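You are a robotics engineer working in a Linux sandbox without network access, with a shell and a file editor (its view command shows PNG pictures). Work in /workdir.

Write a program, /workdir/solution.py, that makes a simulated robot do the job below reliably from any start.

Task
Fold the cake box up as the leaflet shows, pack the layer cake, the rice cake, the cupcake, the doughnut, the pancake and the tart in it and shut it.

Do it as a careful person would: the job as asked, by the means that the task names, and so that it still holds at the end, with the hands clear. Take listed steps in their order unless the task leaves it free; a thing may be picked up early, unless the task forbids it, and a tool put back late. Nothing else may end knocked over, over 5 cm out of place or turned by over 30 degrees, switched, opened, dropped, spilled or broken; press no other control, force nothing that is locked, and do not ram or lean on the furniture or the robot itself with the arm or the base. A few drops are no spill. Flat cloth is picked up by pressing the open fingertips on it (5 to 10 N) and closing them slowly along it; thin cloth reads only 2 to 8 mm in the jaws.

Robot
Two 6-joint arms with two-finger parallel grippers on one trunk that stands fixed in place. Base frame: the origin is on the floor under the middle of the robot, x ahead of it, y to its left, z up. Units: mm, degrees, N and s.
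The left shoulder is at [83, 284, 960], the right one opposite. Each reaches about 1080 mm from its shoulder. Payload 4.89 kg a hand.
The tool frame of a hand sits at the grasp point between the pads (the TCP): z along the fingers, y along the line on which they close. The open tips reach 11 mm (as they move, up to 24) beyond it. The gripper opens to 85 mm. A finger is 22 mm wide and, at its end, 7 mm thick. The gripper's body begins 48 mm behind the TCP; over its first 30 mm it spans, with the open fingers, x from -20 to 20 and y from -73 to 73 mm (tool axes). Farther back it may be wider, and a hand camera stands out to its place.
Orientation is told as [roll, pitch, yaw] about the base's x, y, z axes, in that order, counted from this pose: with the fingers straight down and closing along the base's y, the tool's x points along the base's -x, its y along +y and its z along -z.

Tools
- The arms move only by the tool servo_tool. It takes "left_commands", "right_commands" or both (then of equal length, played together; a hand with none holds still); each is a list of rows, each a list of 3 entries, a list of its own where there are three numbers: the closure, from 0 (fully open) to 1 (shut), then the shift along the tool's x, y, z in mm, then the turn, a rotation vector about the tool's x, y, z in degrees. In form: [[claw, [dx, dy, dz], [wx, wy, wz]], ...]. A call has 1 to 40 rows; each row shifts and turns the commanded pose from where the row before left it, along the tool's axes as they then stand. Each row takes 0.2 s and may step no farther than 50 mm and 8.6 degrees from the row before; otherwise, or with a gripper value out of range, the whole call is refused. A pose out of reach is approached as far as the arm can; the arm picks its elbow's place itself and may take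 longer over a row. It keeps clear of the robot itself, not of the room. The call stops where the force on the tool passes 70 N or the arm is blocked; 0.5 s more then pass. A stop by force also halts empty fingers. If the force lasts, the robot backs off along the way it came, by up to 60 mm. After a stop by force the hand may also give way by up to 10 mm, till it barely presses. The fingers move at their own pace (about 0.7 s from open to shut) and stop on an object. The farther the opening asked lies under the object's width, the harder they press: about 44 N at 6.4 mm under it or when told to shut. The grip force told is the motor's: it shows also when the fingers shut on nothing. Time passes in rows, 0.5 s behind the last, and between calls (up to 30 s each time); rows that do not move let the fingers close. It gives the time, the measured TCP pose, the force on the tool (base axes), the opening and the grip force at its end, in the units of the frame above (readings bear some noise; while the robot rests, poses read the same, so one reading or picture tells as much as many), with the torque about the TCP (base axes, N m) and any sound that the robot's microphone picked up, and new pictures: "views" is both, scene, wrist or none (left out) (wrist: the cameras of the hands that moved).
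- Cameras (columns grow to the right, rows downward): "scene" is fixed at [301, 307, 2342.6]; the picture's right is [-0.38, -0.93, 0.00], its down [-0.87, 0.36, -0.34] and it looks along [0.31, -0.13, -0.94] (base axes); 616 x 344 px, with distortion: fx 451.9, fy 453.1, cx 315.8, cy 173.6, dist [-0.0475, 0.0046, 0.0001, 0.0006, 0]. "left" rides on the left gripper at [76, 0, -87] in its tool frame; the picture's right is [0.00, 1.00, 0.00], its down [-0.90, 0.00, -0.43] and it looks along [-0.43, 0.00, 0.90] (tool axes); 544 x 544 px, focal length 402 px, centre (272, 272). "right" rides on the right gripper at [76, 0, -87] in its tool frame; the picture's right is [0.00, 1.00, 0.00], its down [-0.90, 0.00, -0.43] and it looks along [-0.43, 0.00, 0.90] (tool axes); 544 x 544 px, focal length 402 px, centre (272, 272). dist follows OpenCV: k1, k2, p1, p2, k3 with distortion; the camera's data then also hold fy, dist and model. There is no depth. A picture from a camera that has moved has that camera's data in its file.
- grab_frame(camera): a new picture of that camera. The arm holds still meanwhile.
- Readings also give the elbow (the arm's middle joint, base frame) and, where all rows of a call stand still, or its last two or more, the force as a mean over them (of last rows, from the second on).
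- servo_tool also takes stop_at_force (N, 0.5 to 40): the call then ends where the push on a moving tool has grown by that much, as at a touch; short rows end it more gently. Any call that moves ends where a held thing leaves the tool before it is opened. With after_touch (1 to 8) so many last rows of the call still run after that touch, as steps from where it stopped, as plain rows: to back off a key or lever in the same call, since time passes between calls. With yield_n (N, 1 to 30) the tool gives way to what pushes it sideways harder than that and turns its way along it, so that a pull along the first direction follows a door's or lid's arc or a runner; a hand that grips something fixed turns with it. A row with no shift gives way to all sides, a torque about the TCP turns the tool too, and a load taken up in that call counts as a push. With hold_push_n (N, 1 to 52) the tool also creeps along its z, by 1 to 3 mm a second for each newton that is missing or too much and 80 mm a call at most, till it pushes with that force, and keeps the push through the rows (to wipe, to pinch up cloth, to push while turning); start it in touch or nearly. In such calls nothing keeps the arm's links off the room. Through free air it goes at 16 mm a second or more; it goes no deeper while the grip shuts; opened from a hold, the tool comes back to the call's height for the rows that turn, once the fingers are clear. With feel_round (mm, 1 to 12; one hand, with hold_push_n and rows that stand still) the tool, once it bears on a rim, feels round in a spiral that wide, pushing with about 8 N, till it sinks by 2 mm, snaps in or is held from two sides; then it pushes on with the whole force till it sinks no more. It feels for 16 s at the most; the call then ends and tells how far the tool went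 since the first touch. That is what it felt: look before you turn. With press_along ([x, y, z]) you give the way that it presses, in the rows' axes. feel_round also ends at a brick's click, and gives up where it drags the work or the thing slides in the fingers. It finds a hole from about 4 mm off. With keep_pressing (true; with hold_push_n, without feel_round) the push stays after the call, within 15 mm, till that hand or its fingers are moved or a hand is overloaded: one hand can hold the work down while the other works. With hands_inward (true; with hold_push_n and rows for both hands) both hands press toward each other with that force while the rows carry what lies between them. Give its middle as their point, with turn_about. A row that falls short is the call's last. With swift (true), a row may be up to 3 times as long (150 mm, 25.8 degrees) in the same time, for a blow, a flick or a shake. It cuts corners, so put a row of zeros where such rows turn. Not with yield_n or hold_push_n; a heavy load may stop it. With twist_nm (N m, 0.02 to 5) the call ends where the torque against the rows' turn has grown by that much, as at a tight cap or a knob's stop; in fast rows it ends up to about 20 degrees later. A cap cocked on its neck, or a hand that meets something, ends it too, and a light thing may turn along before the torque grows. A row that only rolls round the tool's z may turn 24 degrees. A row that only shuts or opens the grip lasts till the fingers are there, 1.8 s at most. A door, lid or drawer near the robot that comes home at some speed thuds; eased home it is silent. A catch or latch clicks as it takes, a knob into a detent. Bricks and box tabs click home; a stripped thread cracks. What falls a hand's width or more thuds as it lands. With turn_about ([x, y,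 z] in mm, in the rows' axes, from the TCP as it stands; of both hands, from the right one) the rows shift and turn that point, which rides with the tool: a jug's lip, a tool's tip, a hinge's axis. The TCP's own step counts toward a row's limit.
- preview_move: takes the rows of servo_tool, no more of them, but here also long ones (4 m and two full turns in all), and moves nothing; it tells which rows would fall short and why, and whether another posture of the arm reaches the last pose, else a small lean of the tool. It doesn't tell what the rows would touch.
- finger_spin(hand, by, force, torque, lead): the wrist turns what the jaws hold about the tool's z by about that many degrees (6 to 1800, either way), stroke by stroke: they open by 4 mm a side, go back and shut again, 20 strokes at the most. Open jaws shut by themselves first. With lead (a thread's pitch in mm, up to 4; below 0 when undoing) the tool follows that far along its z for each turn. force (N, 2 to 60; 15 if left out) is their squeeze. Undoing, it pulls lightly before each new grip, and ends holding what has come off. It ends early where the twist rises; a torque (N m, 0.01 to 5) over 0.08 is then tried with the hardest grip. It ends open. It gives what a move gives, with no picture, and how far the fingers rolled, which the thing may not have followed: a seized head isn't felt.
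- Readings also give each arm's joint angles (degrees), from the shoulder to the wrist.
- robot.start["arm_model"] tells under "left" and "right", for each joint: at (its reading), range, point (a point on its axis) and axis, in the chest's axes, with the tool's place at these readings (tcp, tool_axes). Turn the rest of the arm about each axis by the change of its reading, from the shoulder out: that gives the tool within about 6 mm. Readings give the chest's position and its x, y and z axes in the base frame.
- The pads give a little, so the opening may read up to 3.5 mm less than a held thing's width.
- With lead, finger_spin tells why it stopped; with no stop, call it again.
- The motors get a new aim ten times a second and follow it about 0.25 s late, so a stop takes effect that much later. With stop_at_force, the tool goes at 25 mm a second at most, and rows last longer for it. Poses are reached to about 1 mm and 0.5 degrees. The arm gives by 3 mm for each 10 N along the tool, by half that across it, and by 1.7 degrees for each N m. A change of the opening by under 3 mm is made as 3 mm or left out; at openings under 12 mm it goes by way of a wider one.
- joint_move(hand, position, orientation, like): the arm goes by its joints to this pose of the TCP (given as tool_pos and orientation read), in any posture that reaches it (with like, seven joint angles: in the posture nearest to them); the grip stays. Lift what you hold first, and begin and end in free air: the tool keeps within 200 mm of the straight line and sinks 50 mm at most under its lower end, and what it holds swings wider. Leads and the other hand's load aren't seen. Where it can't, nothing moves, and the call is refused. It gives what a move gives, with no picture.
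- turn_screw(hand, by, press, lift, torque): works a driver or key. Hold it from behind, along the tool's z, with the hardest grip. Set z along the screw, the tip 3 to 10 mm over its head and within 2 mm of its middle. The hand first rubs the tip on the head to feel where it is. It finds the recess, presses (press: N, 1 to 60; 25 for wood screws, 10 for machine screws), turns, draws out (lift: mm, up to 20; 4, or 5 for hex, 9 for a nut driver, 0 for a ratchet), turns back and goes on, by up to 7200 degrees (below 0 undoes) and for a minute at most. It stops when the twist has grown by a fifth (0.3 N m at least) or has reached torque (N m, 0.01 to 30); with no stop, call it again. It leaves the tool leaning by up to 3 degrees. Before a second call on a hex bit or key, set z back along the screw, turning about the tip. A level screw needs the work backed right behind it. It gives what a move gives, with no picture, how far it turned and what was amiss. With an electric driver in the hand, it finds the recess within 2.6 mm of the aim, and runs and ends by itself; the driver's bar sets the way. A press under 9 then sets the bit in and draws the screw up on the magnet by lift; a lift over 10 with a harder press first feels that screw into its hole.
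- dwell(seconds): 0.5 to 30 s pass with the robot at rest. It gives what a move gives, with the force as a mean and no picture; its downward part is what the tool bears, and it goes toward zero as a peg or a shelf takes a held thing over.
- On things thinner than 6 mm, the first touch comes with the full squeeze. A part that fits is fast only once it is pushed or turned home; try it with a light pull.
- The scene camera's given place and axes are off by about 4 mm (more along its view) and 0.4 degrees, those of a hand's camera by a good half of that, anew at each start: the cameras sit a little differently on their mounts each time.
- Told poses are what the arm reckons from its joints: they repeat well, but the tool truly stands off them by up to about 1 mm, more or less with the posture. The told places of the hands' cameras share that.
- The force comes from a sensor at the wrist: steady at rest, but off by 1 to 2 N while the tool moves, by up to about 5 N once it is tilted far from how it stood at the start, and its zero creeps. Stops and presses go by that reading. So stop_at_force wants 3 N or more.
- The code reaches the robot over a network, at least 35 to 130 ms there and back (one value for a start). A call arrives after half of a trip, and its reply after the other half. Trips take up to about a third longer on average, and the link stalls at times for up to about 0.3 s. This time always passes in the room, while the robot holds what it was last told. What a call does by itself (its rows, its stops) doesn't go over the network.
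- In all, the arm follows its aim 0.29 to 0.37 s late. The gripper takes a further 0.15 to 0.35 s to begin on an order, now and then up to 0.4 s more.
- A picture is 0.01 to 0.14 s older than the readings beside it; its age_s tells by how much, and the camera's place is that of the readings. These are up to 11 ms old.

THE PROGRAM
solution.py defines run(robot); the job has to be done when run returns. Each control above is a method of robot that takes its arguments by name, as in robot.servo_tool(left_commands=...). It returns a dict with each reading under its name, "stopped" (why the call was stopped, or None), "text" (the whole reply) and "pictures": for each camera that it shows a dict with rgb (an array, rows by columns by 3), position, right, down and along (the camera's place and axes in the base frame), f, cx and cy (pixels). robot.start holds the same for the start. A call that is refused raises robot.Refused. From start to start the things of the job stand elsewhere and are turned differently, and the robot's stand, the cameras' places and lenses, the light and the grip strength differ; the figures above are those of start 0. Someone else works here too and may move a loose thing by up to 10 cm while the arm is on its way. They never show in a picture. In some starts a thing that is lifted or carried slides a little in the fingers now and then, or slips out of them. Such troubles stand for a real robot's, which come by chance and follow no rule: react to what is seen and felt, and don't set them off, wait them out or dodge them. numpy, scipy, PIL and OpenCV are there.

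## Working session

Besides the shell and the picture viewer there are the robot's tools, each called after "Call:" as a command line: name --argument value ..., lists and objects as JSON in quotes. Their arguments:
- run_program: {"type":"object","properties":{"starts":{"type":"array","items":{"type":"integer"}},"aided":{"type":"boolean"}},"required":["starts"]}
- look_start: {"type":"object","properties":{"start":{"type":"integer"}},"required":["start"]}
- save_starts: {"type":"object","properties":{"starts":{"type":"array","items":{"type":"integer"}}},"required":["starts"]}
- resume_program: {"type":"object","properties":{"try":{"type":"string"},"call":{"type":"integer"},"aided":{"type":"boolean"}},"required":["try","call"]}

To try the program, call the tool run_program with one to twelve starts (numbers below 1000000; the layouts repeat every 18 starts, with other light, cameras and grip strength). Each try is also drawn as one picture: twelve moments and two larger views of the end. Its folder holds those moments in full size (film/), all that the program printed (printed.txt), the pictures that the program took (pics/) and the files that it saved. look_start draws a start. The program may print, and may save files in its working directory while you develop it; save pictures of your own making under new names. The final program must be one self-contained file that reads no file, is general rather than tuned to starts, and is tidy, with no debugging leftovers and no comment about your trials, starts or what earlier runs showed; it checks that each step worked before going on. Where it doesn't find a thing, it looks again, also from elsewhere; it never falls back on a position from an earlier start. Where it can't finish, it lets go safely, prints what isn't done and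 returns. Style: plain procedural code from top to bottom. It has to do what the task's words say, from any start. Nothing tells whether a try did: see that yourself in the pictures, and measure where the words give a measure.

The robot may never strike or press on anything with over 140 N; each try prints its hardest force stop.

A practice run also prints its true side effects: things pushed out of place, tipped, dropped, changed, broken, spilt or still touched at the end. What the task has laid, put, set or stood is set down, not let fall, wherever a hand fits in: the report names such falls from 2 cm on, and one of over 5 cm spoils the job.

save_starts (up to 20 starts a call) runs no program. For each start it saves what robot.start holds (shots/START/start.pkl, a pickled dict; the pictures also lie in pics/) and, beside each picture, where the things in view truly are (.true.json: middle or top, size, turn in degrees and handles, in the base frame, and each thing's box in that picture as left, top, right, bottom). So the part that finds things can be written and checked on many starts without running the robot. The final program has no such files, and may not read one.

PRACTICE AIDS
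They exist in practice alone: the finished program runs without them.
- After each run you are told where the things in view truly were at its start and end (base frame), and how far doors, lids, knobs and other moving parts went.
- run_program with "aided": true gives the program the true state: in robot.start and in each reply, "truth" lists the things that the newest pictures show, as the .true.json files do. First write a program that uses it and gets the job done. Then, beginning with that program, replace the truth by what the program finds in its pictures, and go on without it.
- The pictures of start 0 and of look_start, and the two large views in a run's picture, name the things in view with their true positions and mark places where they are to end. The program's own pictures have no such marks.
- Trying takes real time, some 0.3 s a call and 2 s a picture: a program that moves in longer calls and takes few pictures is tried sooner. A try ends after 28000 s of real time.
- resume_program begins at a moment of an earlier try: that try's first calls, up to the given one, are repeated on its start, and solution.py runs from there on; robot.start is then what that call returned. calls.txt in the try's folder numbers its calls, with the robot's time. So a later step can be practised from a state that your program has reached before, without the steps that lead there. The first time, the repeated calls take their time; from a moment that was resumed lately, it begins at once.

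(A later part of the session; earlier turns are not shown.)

View /tmp/a.png

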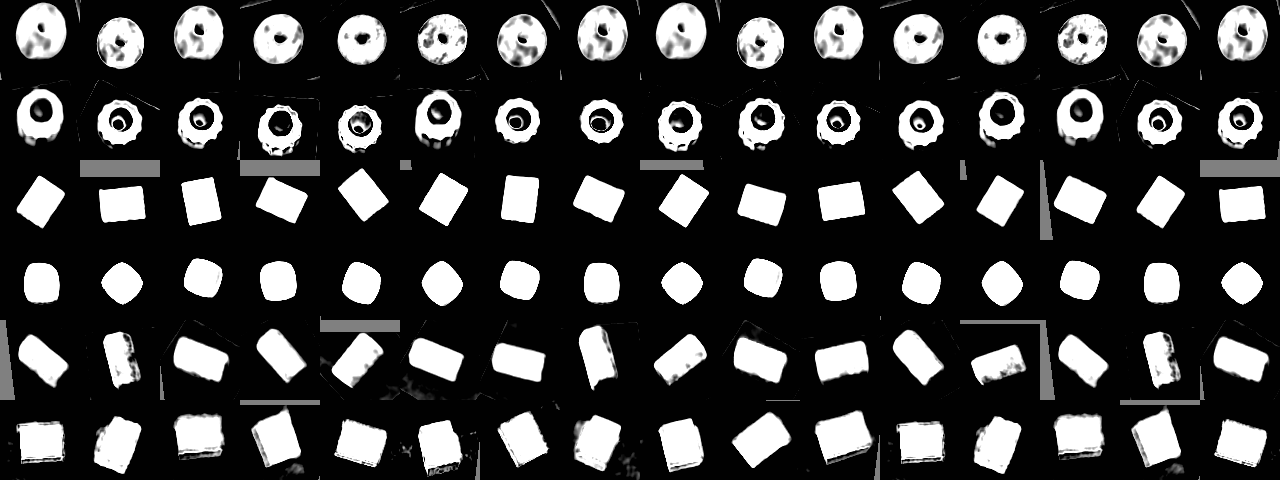

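```bash
cd /workdir; ls -la dev; cat dev/mk.sh
```

```text
total 140
drwxr-xr-x 2 agent agent  4096 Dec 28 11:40 .
drwxr-xr-x 7 agent agent  4096 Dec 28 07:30 ..
-rw-r--r-- 1 agent agent  2401 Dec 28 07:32 base.py
-rw-r--r-- 1 agent agent   671 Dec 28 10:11 data.py
-rw-r--r-- 1 agent agent  5285 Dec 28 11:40 debug.py
-rw-r--r-- 1 agent agent  1041 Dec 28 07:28 geom.py
-rw-r--r-- 1 agent agent   971 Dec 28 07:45 handrect.py
-rw-r--r-- 1 agent agent  1549 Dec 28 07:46 lay.py
-rwxr-xr-x 1 agent agent   161 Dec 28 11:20 lg.sh
-rw-r--r-- 1 agent agent  5062 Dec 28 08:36 lib.py
-rwxr-xr-x 1 agent agent   215 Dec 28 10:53 mk.sh
-rw-r--r-- 1 agent agent  7934 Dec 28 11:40 p1_head.py
-rw-r--r-- 1 agent agent 10995 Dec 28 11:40 p2_vision.py
-rw-r--r-- 1 agent agent 17454 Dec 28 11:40 p3_fold.py
-rw-r--r-- 1 agent agent   267 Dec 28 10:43 p5_run.py
-rw-r--r-- 1 agent agent   972 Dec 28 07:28 rect.py
-rw-r--r-- 1 agent agent   384 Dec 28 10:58 res.py
-rw-r--r-- 1 agent agent   502 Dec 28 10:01 run1.py
-rw-r--r-- 1 agent agent 11747 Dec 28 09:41 steps.py
-rw-r--r-- 1 agent agent   629 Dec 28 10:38 t_blank.py
-rw-r--r-- 1 agent agent  1405 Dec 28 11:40 t_cake.py
-rw-r--r-- 1 agent agent  1906 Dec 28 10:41 t_col.py
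-rw-r--r-- 1 agent agent   402 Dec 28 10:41 t_edge.py
-rw-r--r-- 1 agent agent   992 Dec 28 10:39 t_out.py
#!/bin/bash
# mk.sh [extra files...] : builds solution.py from the parts
cd /workdir; cat dev/p[0-9]_*.py "$@" > solution.py; (cd /tmp; python3 -c "exec(open(\"/workdir/solution.py\").read())") && wc -l solution.py
```

```bash
cd /workdir; cat dev/p1_head.py dev/p2_vision.py
```

```text
"""Folds the cake box, packs the six cakes and shuts the lid.

All work is done in a frame that is mirrored in y where needed, so that the lid lies toward +y.
Hand 'F' works at the box's front end and hand 'L' at its lid end.  The box frame has its origin
on the table under the middle of the base, with y toward the lid.  Units are mm, degrees and N.
"""
import re

import cv2
import numpy as np
from scipy.ndimage import distance_transform_edt, map_coordinates
from scipy.optimize import least_squares
from scipy.spatial.transform import Rotation

X, Y, Z = np.eye(3)
DOWN = np.diag([-1.0, 1.0, -1.0])
END = {'F': -1, 'L': 1}
OPEN = 85.0
CAMERA = np.array([76.0, 0, -87])

# The right half of the flat blank's outline, from the front end to the lid end.
OUTLINE = [(0, -183), (36, -183), (37, -186), (69, -186), (70, -183), (92.4, -183), (95, -139), (133.5, -139),
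           (143.5, -120), (143.5, -80), (144.8, -78), (144.8, 78), (143, 80), (143, 115), (133, 134.4), (96, 134.4),
           (111, 146), (123, 163), (132, 183), (132, 261.5), (92, 277), (87.6, 283), (75.8, 323), (0, 323)]

# Length, width and height of each cake, and how high above its foot the fingertips grip it.
CAKES = {'layer cake': (44, 34, 31, 12), 'rice cake': (44, 34, 31, 12), 'cupcake': (43, 43, 35, 12),
         'doughnut': (47, 47, 20, 4), 'pancake': (52, 30, 23, 5), 'tart': (44, 44, 22, 8)}
# The patch of its own colour that a cake shows from above: length, width and height.
PATCHES = {'layer cake': (44, 34, 30), 'rice cake': (44, 34, 28), 'cupcake': (38, 38, 28),
           'doughnut': (46, 46, 11), 'pancake': (52, 29, 15), 'tart': (44, 44, 15)}
# Colours against the table's, on a log scale: red over green, blue over green, brightness.
COLOURS = {'table': (0, 0, 0), 'card': (-0.30, 0.36, 0.7), 'shaded card': (-0.27, 0.3, 0), 'leaf': (-0.63, -0.34, -0.2),
           'layer cake': (0.66, 0.61, -0.33), 'rice cake': (-0.80, -0.49, 0.23), 'cupcake': (0.01, 0.81, 0.12),
           'doughnut': (0.07, -0.19, 0.07), 'pancake': (-0.58, -0.37, 0.48), 'tart': (-0.05, -0.54, 0.3)}

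state = {'robot': None, 'side': 1, 'table': 740.0, 'edge': None, 'box': None, 'pinned': None, 'heard': ''}
pose, aim, force, gap, asked, squeeze, table_colour = {}, {}, {}, {}, {}, {}, {}
mount = {'left': np.zeros(6), 'right': np.zeros(6)}


class Stuck(Exception):
    """A step did not work, and trying again did not help."""


# ---------------------------------------------------------------- geometry

def sin(a):
    return np.sin(np.radians(a))


def cos(a):
    return np.cos(np.radians(a))


def turn(axis, angle):
    return Rotation.from_rotvec(np.asarray(axis, float) * angle, degrees=True).as_matrix()


def placed(points, box):
    """Points of the box frame in the work frame."""
    return np.asarray(points, float) @ turn(Z, box[2]).T + [box[0], box[1], state['table']]


def tip_length(opening):
    return np.interp(opening, [0, 10, 21, 32, 42.5, 53, 64.4, 75, 85.3],
                     [23.7, 24.1, 24.1, 23.5, 22.4, 20.5, 17.9, 14.8, 11.0])


def at(tip, axes, opening, box=None):
    """The waypoint that puts the middle of the fingertips at a point of the box frame."""
    box = state['box'] if box is None else box
    return placed(tip - axes[:, 2] * tip_length(opening), box), turn(Z, box[2]) @ axes, opening


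def here(hand, shift=(0, 0, 0), opening=None):
    return aim[hand][0] + shift, aim[hand][1], asked[hand] if opening is None else opening


def leaning(hand, lean, spin=0, ahead=0):
    """Tool axes with the wrist leaning toward the hand's own end, and back toward the robot."""
    return turn(Y, -ahead) @ turn(X, -END[hand] * lean) @ turn(Z, -END[hand] * spin) @ DOWN


def lowest(axes):
    """From the middle of the shut fingertips to their lowest point."""
    return -np.sign(axes[2, 0].round(3)) * 11 * axes[:, 0] - np.sign(axes[2, 1].round(3)) * 7 * axes[:, 1]


def tip_of(hand):
    point, axes = pose[hand]
    return turn(Z, -state['box'][2]) @ (point + axes[:, 2] * tip_length(asked[hand]) - placed((0, 0, 0), state['box']))


def force_on(hand):
    return turn(Z, -state['box'][2]) @ force[hand]


def in_reach(hand, waypoint):
    point, axes, _ = waypoint
    return np.linalg.norm(point - 242 * axes[:, 2] - [60, END[hand] * 420, 960]) < 905


# ---------------------------------------------------------------- moving

def arm(hand):
    return 'right' if (hand == 'F') == (state['side'] > 0) else 'left'


def note(reply):
    mirror = np.array([1.0, state['side'], 1.0])
    for hand in 'FL':
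        name = arm(hand)
        if name + '_tool_pos' in reply:
            axes = Rotation.from_euler('xyz', reply[name + '_orientation'], degrees=True).as_matrix() @ DOWN
            pose[hand] = (mirror * reply[name + '_tool_pos'], mirror[:, None] * axes * mirror)
            force[hand] = mirror * reply[name + '_wrist_force']
            gap[hand] = reply[name + '_opening']
            squeeze[hand] = reply[name + '_gripper_force']
    if state['pinned']:
        hand, offset = state['pinned']
        state['box'] = np.append(pose[hand][0][:2] + offset, state['box'][2])
    state['heard'] += ' '.join(line for line in reply['text'].split('\n') if line.startswith('heard'))
    return reply


def take_stock(reply):
    note(reply)
    for hand in 'FL':
        aim[hand], asked[hand] = pose[hand], min(gap[hand], OPEN)


def wait(seconds):
    note(state['robot'].dwell(seconds=seconds))


def rows_of(start, waypoints, step):
    """Servo rows through the waypoints, each with the number of the waypoint it leads to."""
    (p0, a0), side, rows = start, state['side'], []
    for number, (p1, a1, opening) in enumerate(waypoints):
        w = Rotation.from_matrix(a0.T @ a1).as_rotvec(degrees=True)
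        n = int(max(1, np.ceil(np.linalg.norm(p1 - p0) / step), np.ceil(np.linalg.norm(w) / 8)))
        for i in range(n):
            shift = (a0 @ turn(w, i / n)).T @ (p1 - p0) / n
            closure = float(np.clip(1 - opening / 85.3, 0, 1))
            rows.append(([closure, (shift * [1, side, 1]).tolist(), (w / n * [side, 1, side]).tolist()], number))
        p0, a0 = p1, a1
    return rows


def move(ways, step=40, **options):
    """Leads each hand through its waypoints.  True if they got to the end without a stop."""
    rows = {hand: rows_of(aim[hand], way, step) for hand, way in ways.items()}
    count = max(map(len, rows.values()))
    for hand, way in ways.items():
        rows[hand] += [([rows[hand][-1][0][0], [0, 0, 0], [0, 0, 0]], len(way) - 1)] * (count - len(rows[hand]))
        asked[hand] = way[-1][2]
    for first in range(0, count, 40):
        commands = {arm(hand) + '_commands': [row for row, _ in rows[hand][first:first + 40]] for hand in ways}
        reply = note(state['robot'].servo_tool(**commands, views='none', **options))
        if reply['stopped'] or 'out of reach' in reply['text']:
            for hand in ways:
                aim[hand] = pose[hand]
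            if 'left the tool' not in (reply['stopped'] or ''):
                return False
            row = first + int(re.search(r'stopped in row (\d+)', reply['text']).group(1)) - 1
            return move({hand: way[rows[hand][row][1]:] for hand, way in ways.items()}, step, **options)
    for hand, way in ways.items():
        aim[hand] = way[-1][:2]
        if 'hold_push_n' in options:
            aim[hand] = (pose[hand][0] - force[hand] / 2.7, aim[hand][1])
        elif np.linalg.norm(force[hand]) < 2 and np.linalg.norm(aim[hand][0] - pose[hand][0]) > 1.5:
            aim[hand] = pose[hand]
    return True


def go(hand, *waypoints, step=40):
    """A move that has to get through."""
    if not move({hand: waypoints}, step):
        raise Stuck('the %s hand was held up on its way' % arm(hand))


def touch(hand, waypoint, step=3, push=4):
    """Creeps toward the waypoint.  True if the hand met something."""
    return not move({hand: [waypoint]}, step, stop_at_force=push)


# ---------------------------------------------------------------- seeing

def look(hand):
    """A picture of the hand's camera, with the camera's place and axes in the work frame."""
    name = arm(hand)
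    return as_view(note(state['robot'].grab_frame(camera=name))['pictures'][name], name, gap[hand])


def as_view(picture, name, opening):
    mirror = np.array([1.0, state['side'], 1.0])
    rows, columns = np.indices(picture['rgb'].shape[:2])
    fingers = (rows > picture['cy'] + 44) & (np.abs(columns - picture['cx']) > 1.5 * opening - 15)
    return {'arm': name, 'rgb': cv2.GaussianBlur(picture['rgb'].astype(np.float32), (0, 0), 0.7),
            'clear': (~fingers).astype(np.float32), 'position': mirror * picture['position'], 'f': picture['f'],
            'axes': mirror[:, None] * np.column_stack([picture[k] for k in ('right', 'down', 'along')]),
            'centre': np.array([picture['cx'], picture['cy']]) - 0.5}


def camera_of(view, error=None):
    """The camera's place and axes, corrected for how it sits on its mount."""
    error = mount[view['arm']] if error is None else error
    return view['position'] + view['axes'] @ error[:3], view['axes'] @ turn(error[3:], 1)


def pixels_of(view, points):
    position, axes = camera_of(view)
    local = (points - position) @ axes
    return view['centre'] + view['f'] * local[..., :2] / np.maximum(local[..., 2:], 1)


def points_of(view, pixels, height, error=None):
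    """Where the rays through the pixels come down to the height."""
    position, axes = camera_of(view, error)
    rays = np.concatenate([(pixels - view['centre']) / view['f'], np.ones_like(pixels[..., :1])], -1) @ axes.T
    return position + rays * ((height - position[2]) / rays[..., 2])[..., None]


def colours_at(view, points):
    """The colours at a grid of points, and which of the points are in sight."""
    pixels = pixels_of(view, points).astype(np.float32)
    return cv2.remap(view['rgb'], pixels, None, cv2.INTER_LINEAR), cv2.remap(view['clear'], pixels, None, cv2.INTER_LINEAR) > 0.99


def grid(xs, ys, height):
    x, y = np.meshgrid(xs, ys, indexing='ij')
    return np.stack([x, y, np.full_like(x, height)], -1)


def whole(half):
    return half + [(-x, y) for x, y in half[::-1]]


def edges_along(corners, height=3.0):
    """Points and outward normals along a line of corners that runs anticlockwise round the card."""
    points, normals = [], []
    for a, b in zip(np.array(corners[:-1], float), np.array(corners[1:], float)):
        length = np.linalg.norm(b - a)
        for distance in np.arange(5, length - 4.9, 4):
            points.append([*(a + (b - a) * distance / length), height])
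            normals.append([(b - a)[1] / length, (a - b)[0] / length, 0])
    return np.array(points), np.array(normals)


def find_edges(view, edges, box, width):
    """Searches across the expected edges for the step from white card to what lies beside it."""
    points, normals = edges
    offsets = np.arange(-width - 2, width + 2.1, 0.5)
    lines = placed(points[:, None] + offsets[:, None] * normals[:, None], box)
    colours, clear = colours_at(view, lines)
    blue = colours[..., 2]
    drop = (blue[:, :-6] - blue[:, 6:]) / (blue[:, :-6] + 20)
    slope = np.maximum(blue[:, :-1] - blue[:, 1:], 0) ** 2 + 1e-6
    near = np.abs(np.arange(slope.shape[1]) - (drop.argmax(1)[:, None] + 2.5)) <= 4
    found = (slope * near * (offsets[:-1] + 0.25)).sum(1) / (slope * near).sum(1)
    good = clear.all(1) & (drop.max(1) > 0.2)
    return good, pixels_of(view, placed(points + found[:, None] * normals, box))[good], clear.all(1)


def fit_box(views, edges, box, widths=(10, 5, 3), calibrate=False):
    """Fits the box's place, and the cameras' mounts if asked, to the edges.  Also gives the share that fits."""
    points, normals = edges
    arms = sorted({view['arm'] for view in views}) if calibrate else []
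    values = np.concatenate([box, *[mount[name] for name in arms]])
    stiffness = np.concatenate([[0.05] * 3, *[[0.5] * 3 + [4] * 3 for _ in arms]])
    usual = np.concatenate([box, np.zeros(6 * len(arms))])

    def misses(values):
        errors, parts = dict(zip(arms, values[3:].reshape(-1, 6))), []
        for view, (good, pixels, _) in zip(views, found):
            expected = placed(points[good], values[:3])
            seen = points_of(view, pixels, expected[:, 2], errors.get(view['arm']))
            parts.append(((seen - expected) * (normals[good] @ turn(Z, values[2]).T)).sum(1))
        return np.concatenate(parts)

    for width in widths:
        found = [find_edges(view, edges, values[:3], width) for view in views]
        for scale in (width, width / 3, width / 6):
            weights = 1 / np.hypot(1, misses(values) / scale) ** 2
            values = least_squares(lambda v: np.append(weights * misses(v), stiffness * (v - usual)), values, x_scale='jac').x
        mount.update(zip(arms, values[3:].reshape(-1, 6)))
    return values[:3], (np.abs(misses(values)) < 1.2).sum() / max(sum(clear.sum() for _, _, clear in found), 40)


def spot_box(views, stage, yaws):
    """The rough place of the box, by matching its shape from above against what is white on the table."""
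    tray = [(0, -83), (98, -83), (98, 80)]
    lid = [corner for corner in OUTLINE if corner[1] > 140]
    half = {'flat': OUTLINE, 'walled': [(0, -183), (96, -183), (98, 80)] + lid, 'lid': tray + lid, 'locked': tray + lid,
            'tray': tray + [(94, 250), (0, 250)]}[stage]
    xs, ys = np.arange(400, 1200, 4.0), np.arange(-700, 700, 4.0)
    ground = grid(xs, ys, state['table'])
    white, seen = np.zeros(ground.shape[:2], np.float32), np.zeros(ground.shape[:2], np.float32)
    for view in views:
        colours, clear = colours_at(view, ground)
        red, blue = colours[..., 0], colours[..., 2]
        low, high = np.percentile(blue[clear & (red > np.median(red[clear]))], [10, 97])
        white += clear * np.clip(6 * ((blue - low) / (high - low) - 0.55), -1, 1)
        seen += clear
    white /= np.maximum(seen, 1)
    best = (-np.inf, None)
    for yaw in yaws:
        shape = np.zeros((181, 181), np.uint8)
        corners = np.array(whole(half)) @ turn(Z, yaw)[:2, :2].T / 4 + 90
        cv2.fillPoly(shape, [(corners[:, ::-1] * 16).round().astype(np.int32)], 1, shift=4)
        inner = cv2.erode(shape, np.ones((9, 9)))
        template = 2.0 * shape - cv2.dilate(shape, np.ones((9, 9))) - 0.7 * inner
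        score = cv2.filter2D(white, -1, template.astype(np.float32), borderType=cv2.BORDER_CONSTANT)
        i, j = np.unravel_index(score.argmax(), score.shape)
        if score[i, j] > best[0]:
            best = (score[i, j], np.array([xs[i], ys[j], yaw]))
    return best[1]


def edges_of(stage):
    """The edges of the box that stand out against the table at a stage of the folding."""
    flat = edges_along(whole(OUTLINE))
    if stage == 'flat':
        return flat
    rim = [edges_along([(98, -75), (98, 75)], 49.7), edges_along([(-98, 75), (-98, -75)], 49.7),
           edges_along([(-90, -83), (90, -83)], 51)]
    front, lid = ([part[keep] for part in flat] for keep in (flat[0][:, 1] < -141, flat[0][:, 1] > 150))
    parts = {'walled': [front, lid], 'lid': [lid], 'locked': [lid, rim[2]], 'tray': rim}[stage]
    return np.vstack([part[0] for part in parts]), np.vstack([part[1] for part in parts])


def viewpoint(spot, height, spin=0, box=None):
    """The waypoint from which the camera has a spot of the box frame in the middle of its clear field."""
    box = state['box'] if box is None else box
    axes = turn(Z, spin) @ DOWN
    return placed(spot + height * (Z + 0.235 * axes[:, 0]) - axes @ CAMERA, box), turn(Z, box[2]) @ axes, OPEN


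def look_over_box(stage, height=390, spin=0):
    ends = {'F': -50 if stage == 'tray' else -90, 'L': 210}
    if not move({hand: [viewpoint(ends[hand] * Y, height, spin)] * 2 for hand in 'FL'}):
        raise Stuck('the hands could not get over the box')
    return [look(hand) for hand in 'FL']


def locate(stage):
    """Measures where the box is, searching the whole table if it is not where it was."""
    edges = edges_of(stage)
    for height in (390, 450, 350, 500):
        views = look_over_box(stage, height)
        box, share = fit_box(views, edges, state['box'])
        if share < 0.5:
            box, share = fit_box(views, edges, spot_box(views, stage, range(-45, 46, 3)), (20, 10, 5, 3))
        if share >= 0.5:
            shift, state['box'] = np.abs(box - state['box']).max(), box
            if shift < 30:
                return dict(zip('FL', views))
    raise Stuck('the box was not found')


def learn_table_colour(views):
    """Notes for each camera how the table looks beside the blank; all other colours are told against it."""
    points, normals = edges_of('flat')
    beside = placed(points + 18 * normals, state['box'])
    beside = beside[None, beside[:, 0] > np.median(beside[:, 0])]
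    for name in mount:
        samples = [colours_at(view, beside) for view in views if view['arm'] == name]
        table_colour[name] = np.median(np.vstack([colours[clear] for colours, clear in samples]), 0)


def likeness(view, points, kind):
    """From 1 where the colour is nearest to that kind's to -1 where it is not; 0 out of sight."""
    colours, clear = colours_at(view, points)
    logs = np.log((colours + 4) / (table_colour[view['arm']] + 4))
    shade = np.stack([logs[..., 0] - logs[..., 1], logs[..., 2] - logs[..., 1], logs[..., 1]], -1)
    off = {name: np.linalg.norm((shade - colour) * [1, 1, 0.4], axis=-1) for name, colour in COLOURS.items()}
    own = off.pop(kind)
    return clear * np.clip((np.minimum(np.min(list(off.values()), 0), 0.35) - own) / 0.08, -1, 1).astype(np.float32), clear


def spot_cake(views, name, xs, ys, foot=10):
    """The x, y and yaw at which a patch of the cake's colour and shape lies within the grid, or None."""
    length, width, height = PATCHES[name]
    ground, pitch = grid(xs, ys, state['table'] + foot + height), xs[1] - xs[0]
    u, v = grid(*[np.arange(-40, 40.1, pitch)] * 2, 0).transpose(2, 0, 1)[:2]
    best = (0.45, None)
    for view in views:
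        like = likeness(view, ground, name)[0]
        for yaw in range(0, 180 if length > width else 1, 3 if pitch < 2 else 10):
            along, across = u * cos(yaw) + v * sin(yaw), v * cos(yaw) - u * sin(yaw)
            outside = np.maximum(np.abs(along) - length / 2, np.abs(across) - width / 2) if length > width else np.hypot(u, v) - width / 2
            inner, ring = np.clip(0.5 - outside / pitch, 0, 1), np.clip(0.5 + outside / pitch, 0, 1) * (outside < 10)
            template = inner / inner.sum() - ring / ring.sum()
            score = cv2.filter2D(np.maximum(like, 0), -1, template.astype(np.float32), borderType=cv2.BORDER_CONSTANT)
            i, j = np.unravel_index(score.argmax(), score.shape)
            if score[i, j] > best[0]:
                best = (score[i, j], np.array([xs[i], ys[j], yaw]))
    state['score'] = best[0]
    return best[1]
```

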